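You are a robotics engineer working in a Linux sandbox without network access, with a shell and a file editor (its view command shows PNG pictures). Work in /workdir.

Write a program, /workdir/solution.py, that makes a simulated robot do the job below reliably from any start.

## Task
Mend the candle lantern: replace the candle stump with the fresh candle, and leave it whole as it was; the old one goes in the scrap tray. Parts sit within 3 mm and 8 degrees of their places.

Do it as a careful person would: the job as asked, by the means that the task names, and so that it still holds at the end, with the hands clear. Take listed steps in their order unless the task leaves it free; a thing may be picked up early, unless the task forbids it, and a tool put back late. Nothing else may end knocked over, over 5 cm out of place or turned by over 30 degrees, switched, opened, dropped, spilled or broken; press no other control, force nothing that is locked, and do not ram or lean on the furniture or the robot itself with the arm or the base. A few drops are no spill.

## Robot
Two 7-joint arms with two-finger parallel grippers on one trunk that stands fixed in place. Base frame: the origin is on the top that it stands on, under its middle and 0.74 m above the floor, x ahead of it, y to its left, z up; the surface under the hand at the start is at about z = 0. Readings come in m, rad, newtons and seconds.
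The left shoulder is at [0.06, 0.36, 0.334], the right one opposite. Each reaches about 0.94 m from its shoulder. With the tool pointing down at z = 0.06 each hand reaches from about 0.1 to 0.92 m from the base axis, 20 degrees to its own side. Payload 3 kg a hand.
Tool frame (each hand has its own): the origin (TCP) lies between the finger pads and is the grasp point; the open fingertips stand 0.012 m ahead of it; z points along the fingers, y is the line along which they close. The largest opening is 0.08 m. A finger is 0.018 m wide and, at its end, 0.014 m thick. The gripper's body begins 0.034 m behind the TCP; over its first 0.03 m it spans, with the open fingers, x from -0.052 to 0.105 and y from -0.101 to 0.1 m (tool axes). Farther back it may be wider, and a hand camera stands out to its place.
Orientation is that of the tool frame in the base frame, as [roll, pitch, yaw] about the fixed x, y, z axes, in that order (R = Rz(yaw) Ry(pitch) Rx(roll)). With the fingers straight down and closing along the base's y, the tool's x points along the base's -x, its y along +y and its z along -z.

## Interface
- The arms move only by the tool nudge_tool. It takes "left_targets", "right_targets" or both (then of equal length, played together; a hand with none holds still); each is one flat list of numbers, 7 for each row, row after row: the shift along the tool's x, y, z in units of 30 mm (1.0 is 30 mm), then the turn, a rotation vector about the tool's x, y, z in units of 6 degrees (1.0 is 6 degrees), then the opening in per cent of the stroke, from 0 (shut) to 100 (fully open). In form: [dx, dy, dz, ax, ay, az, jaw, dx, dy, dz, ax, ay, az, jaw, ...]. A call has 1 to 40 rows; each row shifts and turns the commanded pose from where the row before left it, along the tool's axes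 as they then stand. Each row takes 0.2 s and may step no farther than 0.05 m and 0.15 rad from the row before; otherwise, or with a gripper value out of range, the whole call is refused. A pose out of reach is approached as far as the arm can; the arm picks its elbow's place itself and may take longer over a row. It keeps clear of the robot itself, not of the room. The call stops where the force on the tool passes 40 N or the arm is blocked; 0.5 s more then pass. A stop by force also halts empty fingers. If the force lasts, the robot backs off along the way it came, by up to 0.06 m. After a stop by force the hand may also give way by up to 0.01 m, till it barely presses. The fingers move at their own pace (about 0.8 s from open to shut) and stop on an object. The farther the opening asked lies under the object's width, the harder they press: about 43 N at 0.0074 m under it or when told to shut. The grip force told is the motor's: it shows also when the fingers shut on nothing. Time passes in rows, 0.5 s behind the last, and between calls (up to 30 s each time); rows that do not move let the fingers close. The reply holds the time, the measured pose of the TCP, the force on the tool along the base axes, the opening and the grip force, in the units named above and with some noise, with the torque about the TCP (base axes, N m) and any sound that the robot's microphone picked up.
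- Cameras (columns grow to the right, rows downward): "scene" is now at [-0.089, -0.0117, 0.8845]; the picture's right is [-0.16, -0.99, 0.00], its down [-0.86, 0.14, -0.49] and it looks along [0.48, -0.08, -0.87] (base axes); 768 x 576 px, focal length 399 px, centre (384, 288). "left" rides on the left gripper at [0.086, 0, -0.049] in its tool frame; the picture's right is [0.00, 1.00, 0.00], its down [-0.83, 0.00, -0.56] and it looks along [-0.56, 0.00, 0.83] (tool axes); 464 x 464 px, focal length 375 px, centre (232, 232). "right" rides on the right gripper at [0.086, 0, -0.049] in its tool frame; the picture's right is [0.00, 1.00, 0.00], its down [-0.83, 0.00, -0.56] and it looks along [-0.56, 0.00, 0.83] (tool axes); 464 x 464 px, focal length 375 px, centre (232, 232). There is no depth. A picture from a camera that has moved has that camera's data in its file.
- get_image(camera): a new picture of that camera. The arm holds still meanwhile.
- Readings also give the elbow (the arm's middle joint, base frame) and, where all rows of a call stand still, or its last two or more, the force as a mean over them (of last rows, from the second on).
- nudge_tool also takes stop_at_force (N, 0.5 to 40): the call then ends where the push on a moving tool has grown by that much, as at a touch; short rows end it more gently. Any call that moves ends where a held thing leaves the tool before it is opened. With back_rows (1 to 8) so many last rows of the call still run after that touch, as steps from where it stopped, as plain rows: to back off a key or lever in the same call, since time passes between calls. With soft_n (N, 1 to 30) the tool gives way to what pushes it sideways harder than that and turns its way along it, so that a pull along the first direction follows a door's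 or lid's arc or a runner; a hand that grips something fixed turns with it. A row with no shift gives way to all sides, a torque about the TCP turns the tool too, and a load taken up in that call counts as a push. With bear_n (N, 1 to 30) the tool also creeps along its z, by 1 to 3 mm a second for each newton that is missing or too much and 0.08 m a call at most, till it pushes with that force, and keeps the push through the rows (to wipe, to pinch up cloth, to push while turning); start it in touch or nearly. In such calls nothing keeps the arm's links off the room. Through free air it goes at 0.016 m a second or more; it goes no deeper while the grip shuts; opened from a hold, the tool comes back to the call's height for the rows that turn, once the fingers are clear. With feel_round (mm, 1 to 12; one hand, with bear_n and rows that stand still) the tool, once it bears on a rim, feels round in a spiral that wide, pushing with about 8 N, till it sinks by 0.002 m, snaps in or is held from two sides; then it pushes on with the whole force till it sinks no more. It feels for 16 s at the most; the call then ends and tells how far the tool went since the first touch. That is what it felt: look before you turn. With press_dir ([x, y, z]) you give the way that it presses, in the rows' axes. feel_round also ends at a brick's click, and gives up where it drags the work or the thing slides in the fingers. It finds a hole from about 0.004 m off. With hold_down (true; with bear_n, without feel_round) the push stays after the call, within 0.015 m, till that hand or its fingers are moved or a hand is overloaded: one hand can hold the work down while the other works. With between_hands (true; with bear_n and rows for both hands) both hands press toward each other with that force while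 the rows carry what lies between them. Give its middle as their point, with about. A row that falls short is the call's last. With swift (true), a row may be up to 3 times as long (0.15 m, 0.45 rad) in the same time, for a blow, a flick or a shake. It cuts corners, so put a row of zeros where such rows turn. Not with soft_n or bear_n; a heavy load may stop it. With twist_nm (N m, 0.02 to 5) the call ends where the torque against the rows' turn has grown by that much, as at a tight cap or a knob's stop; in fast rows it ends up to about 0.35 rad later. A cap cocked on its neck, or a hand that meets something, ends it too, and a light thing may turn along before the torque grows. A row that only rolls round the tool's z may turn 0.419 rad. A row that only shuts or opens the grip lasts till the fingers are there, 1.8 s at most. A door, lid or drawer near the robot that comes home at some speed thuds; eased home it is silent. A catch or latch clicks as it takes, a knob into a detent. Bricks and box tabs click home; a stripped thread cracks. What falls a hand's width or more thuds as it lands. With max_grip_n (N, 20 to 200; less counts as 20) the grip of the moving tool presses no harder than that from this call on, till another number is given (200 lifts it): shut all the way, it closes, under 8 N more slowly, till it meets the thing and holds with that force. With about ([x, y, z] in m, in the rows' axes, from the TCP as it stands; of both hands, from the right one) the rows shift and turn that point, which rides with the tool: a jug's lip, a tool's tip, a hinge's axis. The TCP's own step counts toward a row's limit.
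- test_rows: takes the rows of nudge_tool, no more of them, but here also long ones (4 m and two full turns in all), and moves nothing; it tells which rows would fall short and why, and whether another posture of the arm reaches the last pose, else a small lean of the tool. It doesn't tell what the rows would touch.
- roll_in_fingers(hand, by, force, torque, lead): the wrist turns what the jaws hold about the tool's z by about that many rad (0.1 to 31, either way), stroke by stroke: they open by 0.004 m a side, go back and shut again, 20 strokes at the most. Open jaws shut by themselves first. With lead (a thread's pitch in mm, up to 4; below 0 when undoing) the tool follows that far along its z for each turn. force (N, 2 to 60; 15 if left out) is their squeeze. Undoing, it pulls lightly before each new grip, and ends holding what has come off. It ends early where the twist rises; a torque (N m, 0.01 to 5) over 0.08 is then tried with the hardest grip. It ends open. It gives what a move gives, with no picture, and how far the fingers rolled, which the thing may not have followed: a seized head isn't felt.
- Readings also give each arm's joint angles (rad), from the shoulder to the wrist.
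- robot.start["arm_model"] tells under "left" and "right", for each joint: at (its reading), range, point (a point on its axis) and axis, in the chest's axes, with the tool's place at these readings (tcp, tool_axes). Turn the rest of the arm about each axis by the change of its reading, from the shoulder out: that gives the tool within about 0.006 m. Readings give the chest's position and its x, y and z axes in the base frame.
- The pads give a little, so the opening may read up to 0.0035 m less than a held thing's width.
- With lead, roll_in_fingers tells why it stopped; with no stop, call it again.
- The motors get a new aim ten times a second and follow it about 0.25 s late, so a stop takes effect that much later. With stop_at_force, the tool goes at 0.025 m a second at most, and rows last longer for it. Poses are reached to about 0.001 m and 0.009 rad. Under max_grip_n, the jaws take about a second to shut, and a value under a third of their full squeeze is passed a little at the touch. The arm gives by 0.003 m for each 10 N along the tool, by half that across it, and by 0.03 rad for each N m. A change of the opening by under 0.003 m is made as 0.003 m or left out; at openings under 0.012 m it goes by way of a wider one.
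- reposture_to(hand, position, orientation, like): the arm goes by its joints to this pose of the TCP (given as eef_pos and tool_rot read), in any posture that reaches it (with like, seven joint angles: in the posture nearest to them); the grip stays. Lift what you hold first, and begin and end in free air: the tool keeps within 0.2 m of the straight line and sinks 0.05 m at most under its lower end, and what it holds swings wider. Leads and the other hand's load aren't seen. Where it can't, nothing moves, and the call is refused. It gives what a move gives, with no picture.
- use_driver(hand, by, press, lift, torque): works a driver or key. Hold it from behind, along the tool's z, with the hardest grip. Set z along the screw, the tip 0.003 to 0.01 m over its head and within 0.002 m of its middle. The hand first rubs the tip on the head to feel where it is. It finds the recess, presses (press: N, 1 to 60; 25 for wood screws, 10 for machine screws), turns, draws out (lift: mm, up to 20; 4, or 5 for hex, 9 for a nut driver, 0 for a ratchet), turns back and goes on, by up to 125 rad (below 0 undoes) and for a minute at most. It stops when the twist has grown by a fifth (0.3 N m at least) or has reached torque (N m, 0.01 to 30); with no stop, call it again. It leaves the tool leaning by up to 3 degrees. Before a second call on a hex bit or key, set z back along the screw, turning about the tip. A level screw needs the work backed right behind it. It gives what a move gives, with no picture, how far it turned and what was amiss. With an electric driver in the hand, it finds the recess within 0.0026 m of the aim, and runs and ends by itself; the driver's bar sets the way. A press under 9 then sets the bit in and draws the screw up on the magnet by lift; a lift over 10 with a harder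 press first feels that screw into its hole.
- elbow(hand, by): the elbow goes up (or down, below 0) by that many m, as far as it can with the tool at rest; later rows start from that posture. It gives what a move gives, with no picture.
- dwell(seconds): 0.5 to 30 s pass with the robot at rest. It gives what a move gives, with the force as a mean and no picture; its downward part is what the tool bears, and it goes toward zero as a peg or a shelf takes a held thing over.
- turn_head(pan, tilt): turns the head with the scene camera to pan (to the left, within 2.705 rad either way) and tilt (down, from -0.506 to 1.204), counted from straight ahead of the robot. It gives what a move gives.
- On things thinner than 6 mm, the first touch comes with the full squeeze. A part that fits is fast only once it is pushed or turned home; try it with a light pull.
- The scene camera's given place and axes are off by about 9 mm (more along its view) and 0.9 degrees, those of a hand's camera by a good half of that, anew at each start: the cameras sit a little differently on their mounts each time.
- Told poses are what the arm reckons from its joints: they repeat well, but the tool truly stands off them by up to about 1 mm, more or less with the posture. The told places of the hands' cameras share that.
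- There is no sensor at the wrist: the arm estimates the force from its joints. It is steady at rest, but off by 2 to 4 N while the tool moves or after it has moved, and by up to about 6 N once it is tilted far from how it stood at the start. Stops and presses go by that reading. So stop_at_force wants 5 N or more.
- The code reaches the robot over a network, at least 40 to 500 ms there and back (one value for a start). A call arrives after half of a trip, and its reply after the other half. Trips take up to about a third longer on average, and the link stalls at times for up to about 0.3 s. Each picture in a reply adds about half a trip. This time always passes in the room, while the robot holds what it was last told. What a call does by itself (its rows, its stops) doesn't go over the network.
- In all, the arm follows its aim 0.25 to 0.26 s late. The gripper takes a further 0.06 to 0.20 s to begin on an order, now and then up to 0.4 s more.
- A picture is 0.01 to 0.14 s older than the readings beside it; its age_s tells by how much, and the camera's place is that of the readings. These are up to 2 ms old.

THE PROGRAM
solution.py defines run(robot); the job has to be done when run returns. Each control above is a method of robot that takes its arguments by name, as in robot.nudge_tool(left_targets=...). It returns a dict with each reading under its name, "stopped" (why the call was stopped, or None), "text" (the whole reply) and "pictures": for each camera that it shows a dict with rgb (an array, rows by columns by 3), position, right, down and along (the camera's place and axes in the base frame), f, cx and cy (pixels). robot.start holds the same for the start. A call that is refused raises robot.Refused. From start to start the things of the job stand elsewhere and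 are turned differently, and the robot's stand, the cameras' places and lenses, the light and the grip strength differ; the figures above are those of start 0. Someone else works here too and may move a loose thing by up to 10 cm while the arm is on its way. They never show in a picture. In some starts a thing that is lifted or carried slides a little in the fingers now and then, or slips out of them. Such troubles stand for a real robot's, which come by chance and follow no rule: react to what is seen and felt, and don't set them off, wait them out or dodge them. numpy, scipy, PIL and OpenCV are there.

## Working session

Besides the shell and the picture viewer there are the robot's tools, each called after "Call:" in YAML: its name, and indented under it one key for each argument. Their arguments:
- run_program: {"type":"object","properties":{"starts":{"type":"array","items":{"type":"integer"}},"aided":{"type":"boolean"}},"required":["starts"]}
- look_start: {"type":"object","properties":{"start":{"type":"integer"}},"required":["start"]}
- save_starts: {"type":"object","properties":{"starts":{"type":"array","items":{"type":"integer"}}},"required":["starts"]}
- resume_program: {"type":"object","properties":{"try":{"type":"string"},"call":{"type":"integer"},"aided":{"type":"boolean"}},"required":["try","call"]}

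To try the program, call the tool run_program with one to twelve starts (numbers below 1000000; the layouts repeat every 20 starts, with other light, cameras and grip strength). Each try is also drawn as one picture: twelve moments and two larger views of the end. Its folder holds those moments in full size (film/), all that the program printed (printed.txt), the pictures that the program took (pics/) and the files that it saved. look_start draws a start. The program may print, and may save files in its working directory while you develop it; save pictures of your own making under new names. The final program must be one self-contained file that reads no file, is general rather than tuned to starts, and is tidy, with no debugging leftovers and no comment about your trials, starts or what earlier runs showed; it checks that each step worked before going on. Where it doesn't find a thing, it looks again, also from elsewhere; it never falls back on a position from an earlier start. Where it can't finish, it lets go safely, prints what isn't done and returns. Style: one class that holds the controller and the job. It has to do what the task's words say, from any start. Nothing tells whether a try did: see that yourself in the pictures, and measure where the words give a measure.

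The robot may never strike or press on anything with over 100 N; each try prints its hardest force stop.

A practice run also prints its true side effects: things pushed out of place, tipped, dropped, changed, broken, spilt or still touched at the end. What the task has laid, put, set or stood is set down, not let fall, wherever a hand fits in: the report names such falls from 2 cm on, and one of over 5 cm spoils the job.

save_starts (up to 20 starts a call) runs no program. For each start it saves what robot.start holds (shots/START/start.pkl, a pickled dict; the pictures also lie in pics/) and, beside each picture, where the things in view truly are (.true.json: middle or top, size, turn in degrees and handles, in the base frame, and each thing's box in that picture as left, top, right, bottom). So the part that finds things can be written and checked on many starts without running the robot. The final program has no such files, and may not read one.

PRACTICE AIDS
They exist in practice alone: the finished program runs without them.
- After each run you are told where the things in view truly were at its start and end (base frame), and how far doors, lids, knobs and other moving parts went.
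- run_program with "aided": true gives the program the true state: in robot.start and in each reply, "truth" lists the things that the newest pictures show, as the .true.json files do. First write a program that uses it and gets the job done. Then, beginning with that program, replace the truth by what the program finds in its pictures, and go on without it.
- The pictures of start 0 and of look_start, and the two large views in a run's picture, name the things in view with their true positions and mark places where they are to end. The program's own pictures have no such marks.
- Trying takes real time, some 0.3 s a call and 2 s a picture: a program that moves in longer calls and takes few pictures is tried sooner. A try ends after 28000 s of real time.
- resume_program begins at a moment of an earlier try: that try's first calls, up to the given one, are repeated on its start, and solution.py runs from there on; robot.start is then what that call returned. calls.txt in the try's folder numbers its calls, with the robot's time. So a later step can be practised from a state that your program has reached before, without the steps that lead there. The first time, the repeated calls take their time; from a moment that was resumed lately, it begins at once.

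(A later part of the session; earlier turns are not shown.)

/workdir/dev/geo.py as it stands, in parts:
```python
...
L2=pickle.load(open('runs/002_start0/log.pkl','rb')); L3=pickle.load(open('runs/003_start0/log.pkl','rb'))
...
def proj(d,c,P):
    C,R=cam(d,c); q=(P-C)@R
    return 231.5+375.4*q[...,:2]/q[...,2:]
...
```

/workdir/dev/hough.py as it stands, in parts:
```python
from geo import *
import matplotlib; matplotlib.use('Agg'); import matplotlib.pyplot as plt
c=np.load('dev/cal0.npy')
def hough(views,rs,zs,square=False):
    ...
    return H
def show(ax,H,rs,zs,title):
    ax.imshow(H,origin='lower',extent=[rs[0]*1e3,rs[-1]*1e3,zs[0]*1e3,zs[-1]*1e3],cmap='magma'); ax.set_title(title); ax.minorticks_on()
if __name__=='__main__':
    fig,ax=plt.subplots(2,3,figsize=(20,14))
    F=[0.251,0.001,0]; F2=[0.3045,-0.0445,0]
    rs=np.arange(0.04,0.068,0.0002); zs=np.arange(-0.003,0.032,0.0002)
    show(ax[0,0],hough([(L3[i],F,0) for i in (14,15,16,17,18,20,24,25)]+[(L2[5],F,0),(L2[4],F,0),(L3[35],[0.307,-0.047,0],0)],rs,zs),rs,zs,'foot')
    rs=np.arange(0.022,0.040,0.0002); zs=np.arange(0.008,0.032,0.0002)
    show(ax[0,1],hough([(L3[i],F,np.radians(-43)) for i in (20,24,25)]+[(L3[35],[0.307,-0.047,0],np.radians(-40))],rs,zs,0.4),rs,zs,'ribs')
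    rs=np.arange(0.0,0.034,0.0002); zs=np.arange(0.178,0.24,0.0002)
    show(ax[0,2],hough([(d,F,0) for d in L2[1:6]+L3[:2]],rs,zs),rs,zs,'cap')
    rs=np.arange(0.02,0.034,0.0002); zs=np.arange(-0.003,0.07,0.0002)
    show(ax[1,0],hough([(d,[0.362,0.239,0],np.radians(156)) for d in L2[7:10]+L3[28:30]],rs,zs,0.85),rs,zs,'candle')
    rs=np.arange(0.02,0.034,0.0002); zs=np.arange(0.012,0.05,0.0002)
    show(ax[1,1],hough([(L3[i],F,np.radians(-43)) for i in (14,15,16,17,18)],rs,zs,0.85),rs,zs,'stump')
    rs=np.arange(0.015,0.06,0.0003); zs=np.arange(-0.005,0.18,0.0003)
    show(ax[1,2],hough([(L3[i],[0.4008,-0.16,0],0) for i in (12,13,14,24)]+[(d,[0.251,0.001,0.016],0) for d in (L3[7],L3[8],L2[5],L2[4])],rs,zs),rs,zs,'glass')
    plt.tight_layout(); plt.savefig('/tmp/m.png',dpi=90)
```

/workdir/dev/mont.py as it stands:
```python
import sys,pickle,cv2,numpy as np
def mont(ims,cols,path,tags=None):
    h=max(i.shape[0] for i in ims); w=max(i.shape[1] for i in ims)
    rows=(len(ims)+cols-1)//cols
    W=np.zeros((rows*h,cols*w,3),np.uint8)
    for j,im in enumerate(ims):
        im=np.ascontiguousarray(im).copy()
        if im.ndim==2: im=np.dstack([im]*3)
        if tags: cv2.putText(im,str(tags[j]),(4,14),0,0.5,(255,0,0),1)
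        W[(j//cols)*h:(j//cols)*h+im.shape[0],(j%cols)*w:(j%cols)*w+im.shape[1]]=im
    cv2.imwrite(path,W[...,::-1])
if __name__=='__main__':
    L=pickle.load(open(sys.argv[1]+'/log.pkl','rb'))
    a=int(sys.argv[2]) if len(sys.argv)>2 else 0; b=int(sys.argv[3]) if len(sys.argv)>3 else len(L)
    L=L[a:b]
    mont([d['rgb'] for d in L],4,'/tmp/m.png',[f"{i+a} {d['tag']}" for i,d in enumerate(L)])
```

View /tmp/m.png

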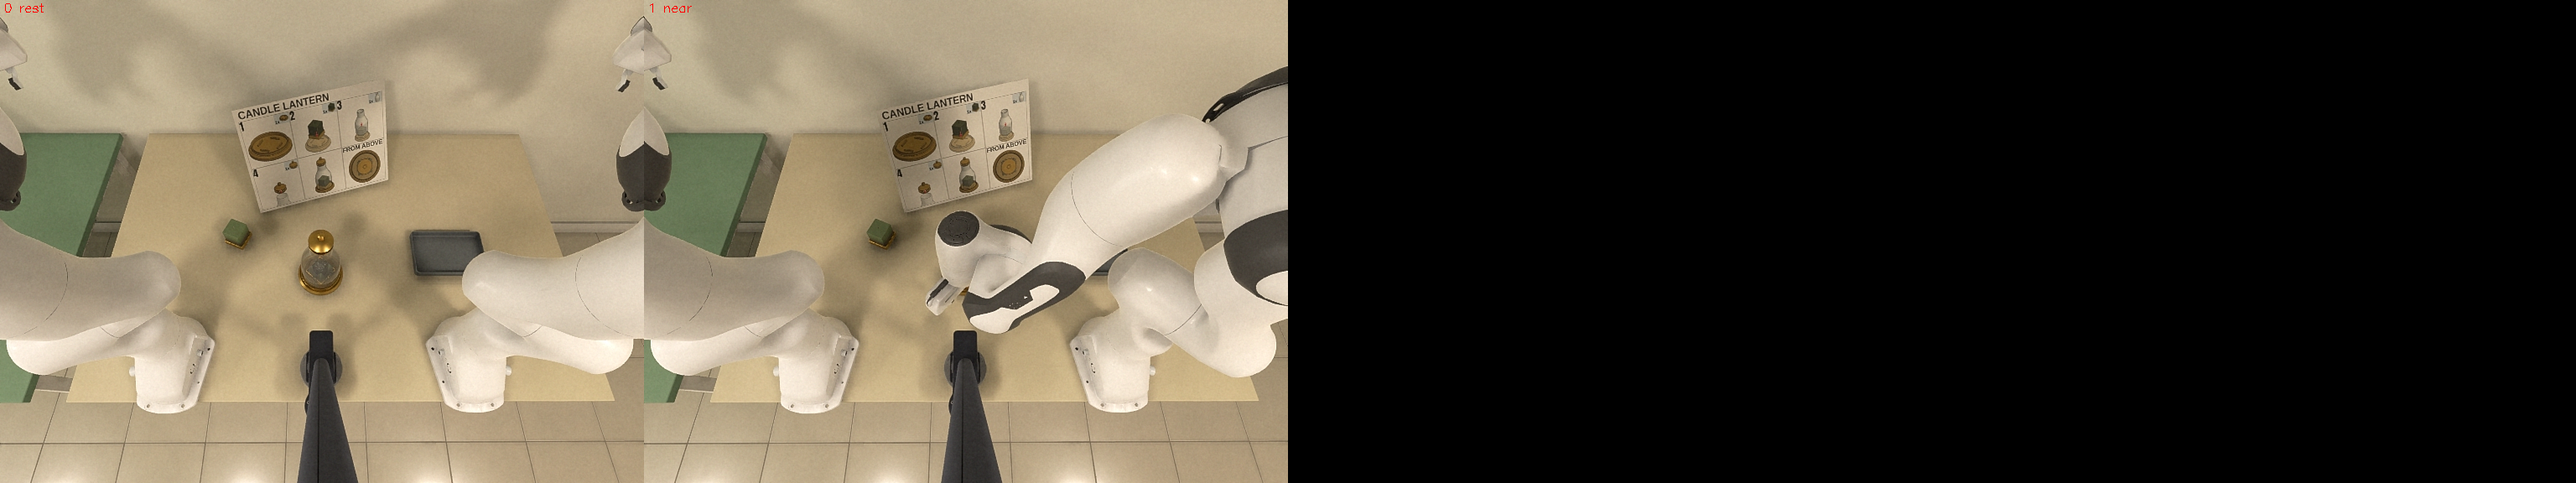

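```bash
cd /workdir; python3 - <<'EOF'
s=open('dev/hough.py').read()
s=s.replace("import matplotlib; matplotlib.use('Agg'); import matplotlib.pyplot as plt\n","")
a=s.index('def show'); b=s.index("if __name__")
s=s[:a]+'''IM=[]
def show(ax,H,rs,zs,title):
    k=min(560/len(rs),900/len(zs))
    im=cv2.resize(((H-H.min())/np.ptp(H)*255).astype(np.uint8)[::-1],None,fx=k,fy=k,interpolation=cv2.INTER_CUBIC)
    im=cv2.copyMakeBorder(cv2.applyColorMap(im,cv2.COLORMAP_MAGMA)[...,::-1],0,20,0,40,0)
    st=5 if np.ptp(zs)<0.1 else 10
    for r in range(0,100,5):
        u=int(((r/1e3-rs[0])/(rs[1]-rs[0])+0.5)*k)
        if 0<=u<im.shape[1]-40: cv2.line(im,(u,im.shape[0]-28),(u,im.shape[0]-18),(0,255,0)); cv2.putText(im,str(r),(u-8,im.shape[0]-4),0,0.4,(0,255,0))
    for z in range(0,300,st):
        v=int(((zs[-1]-z/1e3)/(zs[1]-zs[0])+0.5)*k)
        if 0<=v<im.shape[0]-20: cv2.line(im,(im.shape[1]-48,v),(im.shape[1]-38,v),(0,255,0)); cv2.putText(im,str(z),(im.shape[1]-34,v+4),0,0.4,(0,255,0))
    IM.append(im)
    from scipy.ndimage import maximum_filter
    I,J=np.nonzero(H==maximum_filter(H,7)); o=np.argsort(-H[I,J])[:12]
    print(title,[(round(float(rs[J[i]])*1e3,1),round(float(zs[I[i]])*1e3,1),round(float(H[I[i],J[i]]/H.max()),2)) for i in o])
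'''+s[b:]
s=s.replace("fig,ax=plt.subplots(2,3,figsize=(20,14))","ax=np.zeros((2,3))").replace("plt.tight_layout(); plt.savefig('/tmp/m.png',dpi=90)","mont(IM,3,'/tmp/m.png')")
open('dev/hough.py','w').write(s)
EOF
python3 dev/hough.py
```

```text
foot [(49.6, 22.4, 1.0), (51.6, 24.6, 0.97), (53.6, 24.0, 0.92), (50.6, 21.0, 0.91), (57.0, 15.4, 0.88), (62.0, 10.4, 0.83), (49.0, 16.4, 0.79), (50.2, 14.4, 0.77), (55.8, 10.4, 0.7), (62.2, 3.6, 0.66), (62.4, 4.8, 0.66), (53.6, 16.0, 0.66)]
ribs [(30.6, 17.4, 1.0), (30.8, 15.6, 0.95), (31.2, 14.4, 0.89), (30.0, 19.6, 0.88), (32.4, 19.6, 0.75), (33.2, 17.2, 0.73), (30.6, 11.2, 0.72), (32.2, 21.4, 0.7), (28.4, 26.0, 0.59), (33.8, 13.2, 0.57), (31.8, 23.6, 0.57), (34.0, 10.8, 0.55)]
cap [(5.0, 234.4, 1.0), (29.4, 205.0, 0.99), (28.8, 193.6, 0.95), (8.0, 231.4, 0.89), (0.0, 228.0, 0.76), (6.8, 219.4, 0.75), (7.4, 220.4, 0.75), (5.8, 218.0, 0.73), (28.8, 190.6, 0.73), (3.4, 224.8, 0.7), (0.0, 221.2, 0.7), (4.2, 216.6, 0.7)]
candle [(26.0, 14.4, 1.0), (26.6, 16.0, 1.0), (23.8, 8.2, 0.93), (23.8, 9.4, 0.91), (24.0, 13.2, 0.86), (25.2, 8.8, 0.76), (23.6, 4.2, 0.76), (21.2, 1.0, 0.69), (26.4, 61.8, 0.67), (30.6, 26.4, 0.66), (21.6, 6.4, 0.65), (31.2, 24.8, 0.62)]
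stump [(27.0, 32.0, 1.0), (28.8, 33.0, 0.91), (28.2, 37.2, 0.85), (25.4, 25.4, 0.84), (25.4, 27.4, 0.84), (25.2, 28.4, 0.83), (29.6, 36.4, 0.79), (24.4, 33.4, 0.79), (25.8, 39.6, 0.78), (24.2, 34.4, 0.78), (25.8, 38.6, 0.78), (29.2, 17.0, 0.75)]
glass [(48.6, 0.1, 1.0), (49.5, 6.4, 0.98), (51.6, 8.5, 0.97), (50.7, 4.0, 0.93), (57.0, -0.8, 0.91), (50.1, 10.3, 0.91), (53.4, 7.0, 0.89), (46.2, -0.8, 0.8), (49.5, 85.9, 0.77), (50.4, 81.1, 0.77), (50.1, 82.9, 0.77), (53.7, 13.0, 0.76)]
```

View /tmp/m.png

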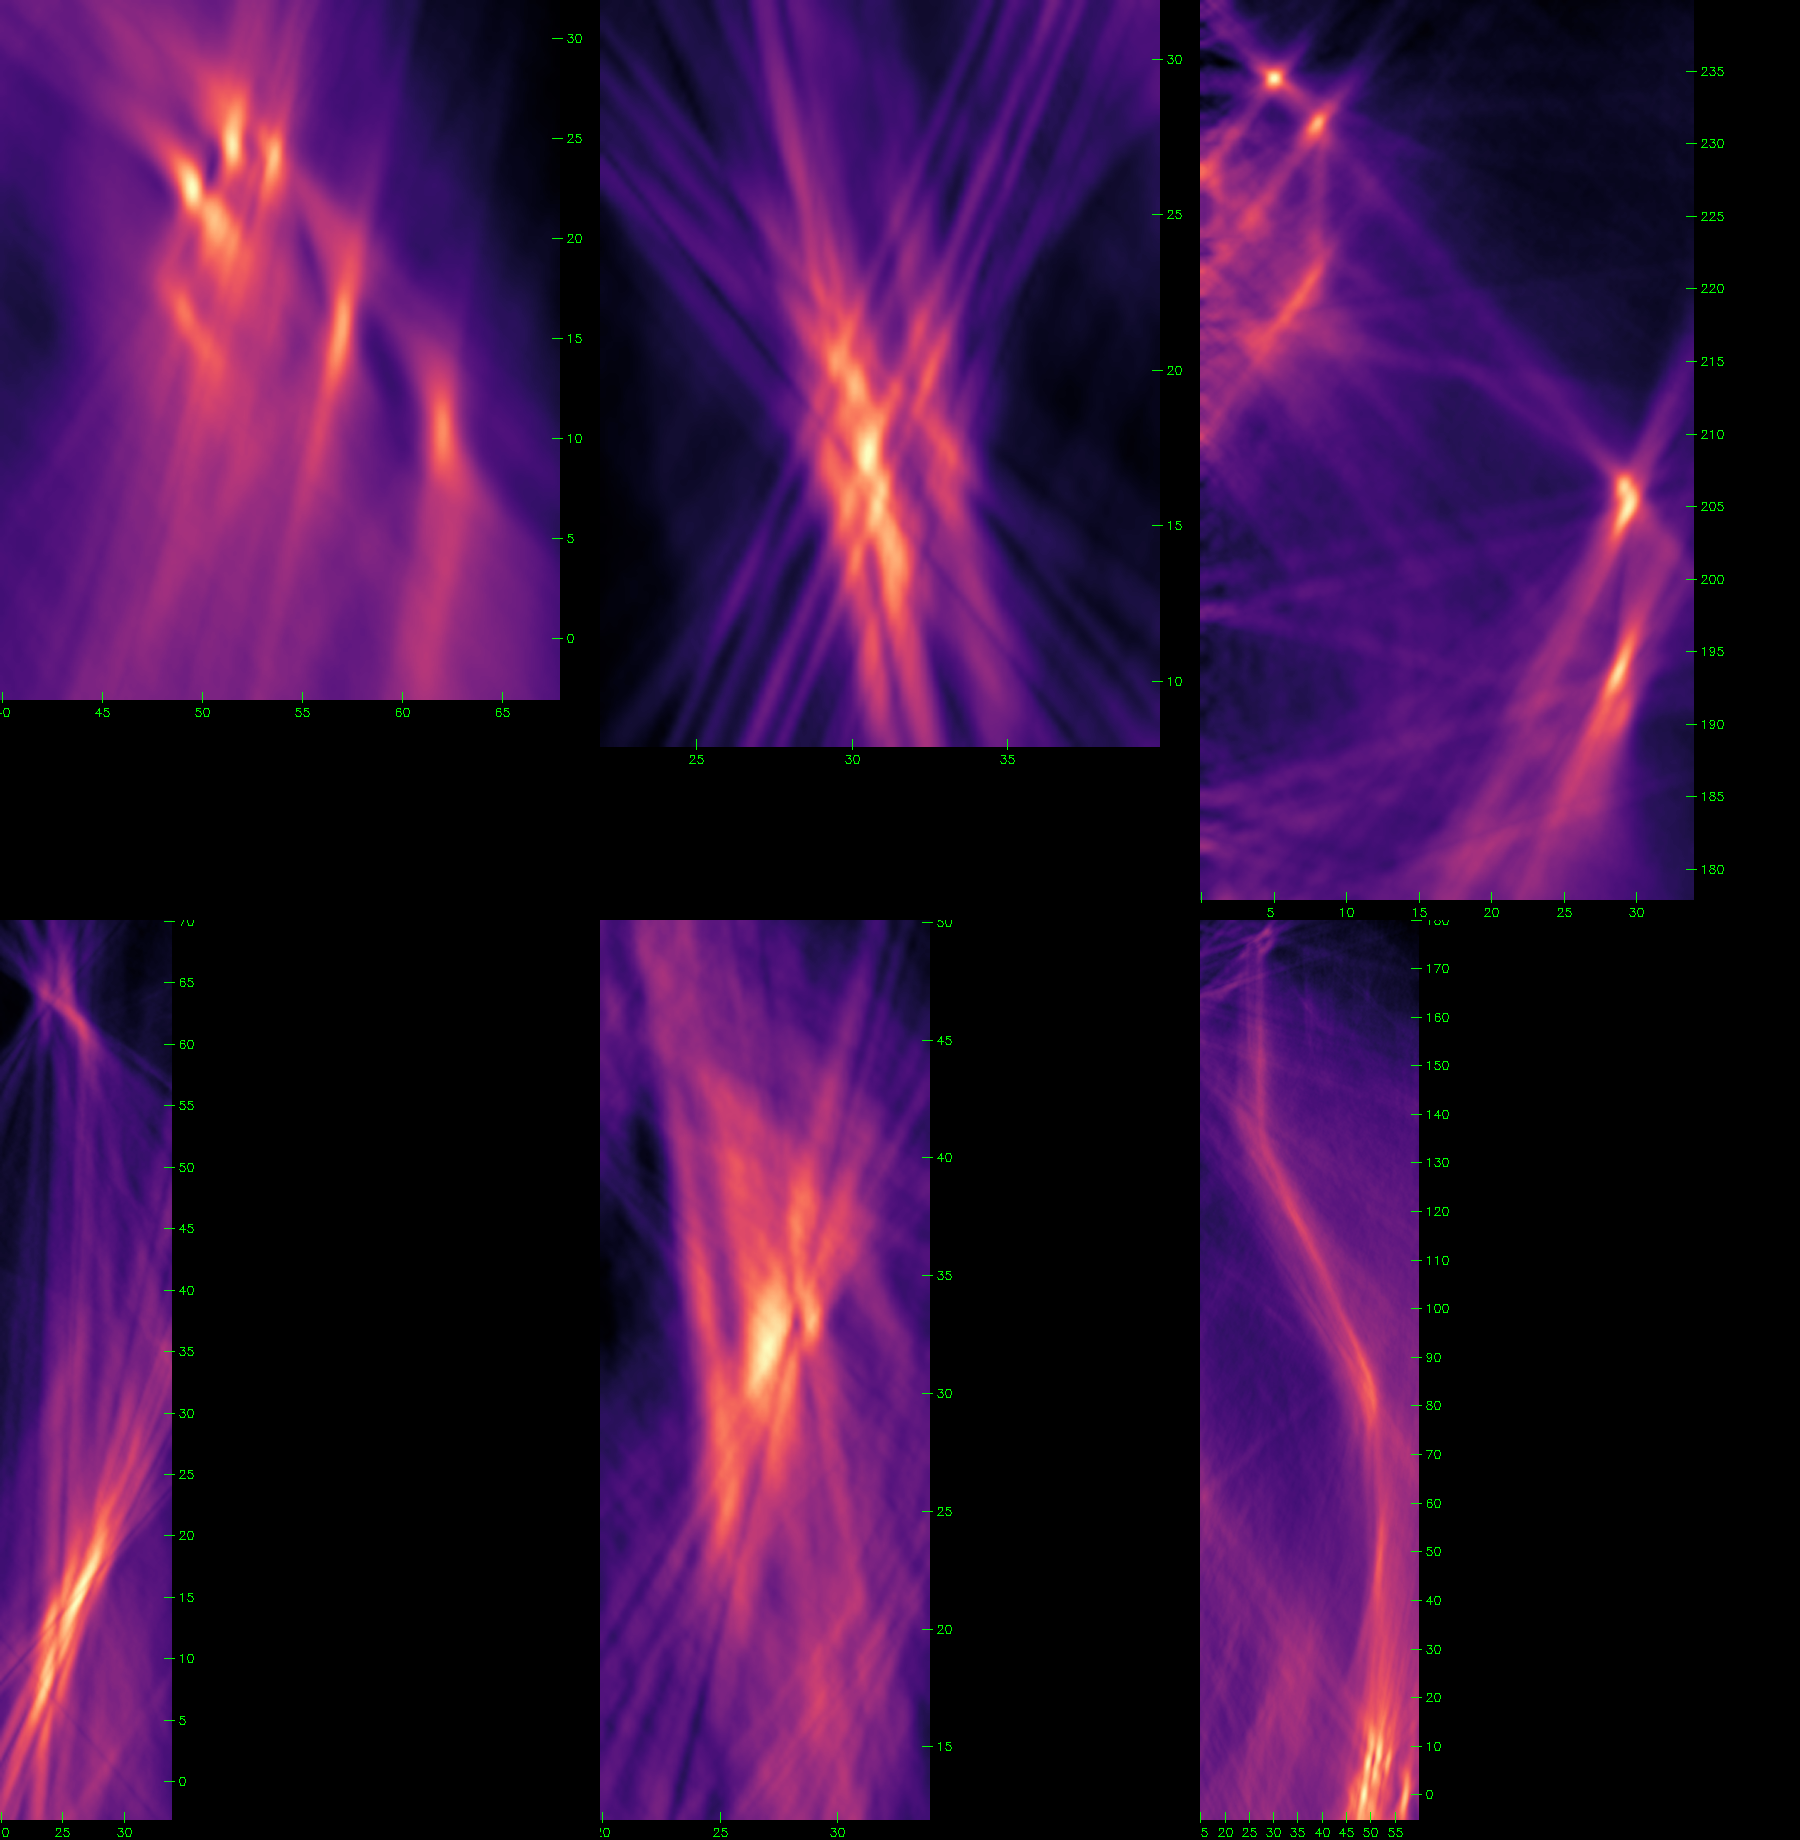

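```bash
cd /workdir; cat > /tmp/v.py <<'EOF'
import sys; sys.path.insert(0,'dev')
from geo import *
c=np.load('dev/cal0.npy')
prof=np.array([(48,0),(48,10),(51,35),(52,55),(50,82),(27,136),(27,175)])/1e3
ims=[]
for d,o in ((L3[12],[0.4008,-0.16,0]),(L3[13],[0.4008,-0.16,0]),(L3[24],[0.4008,-0.16,0]),(L2[5],[0.251,0.001,0.016]),(L3[8],[0.251,0.001,0.016]),(L3[7],[0.251,0.001,0.016])):
    a=d['rgb'].astype(np.float32); bg=cv2.GaussianBlur(a,(0,0),6)
    im=cv2.resize(np.clip(128+(cv2.GaussianBlur(a,(0,0),0.6)-bg)*8,0,255).astype(np.uint8),None,fx=2,fy=2,interpolation=cv2.INTER_CUBIC)
    an=np.linspace(0,2*np.pi,60,endpoint=False)
    for r,z in prof:
        for u in proj(d,c,np.array(o)+np.c_[r*np.cos(an),r*np.sin(an),z+0*an]):
            cv2.circle(im,tuple(int(round(v*2+0.5)) for v in u),1,(255,0,0),-1)
    ims.append(im[:,140:760])
mont(ims,3,'/tmp/m.png')
EOF
python3 /tmp/v.py
```

```text
(no output)
```

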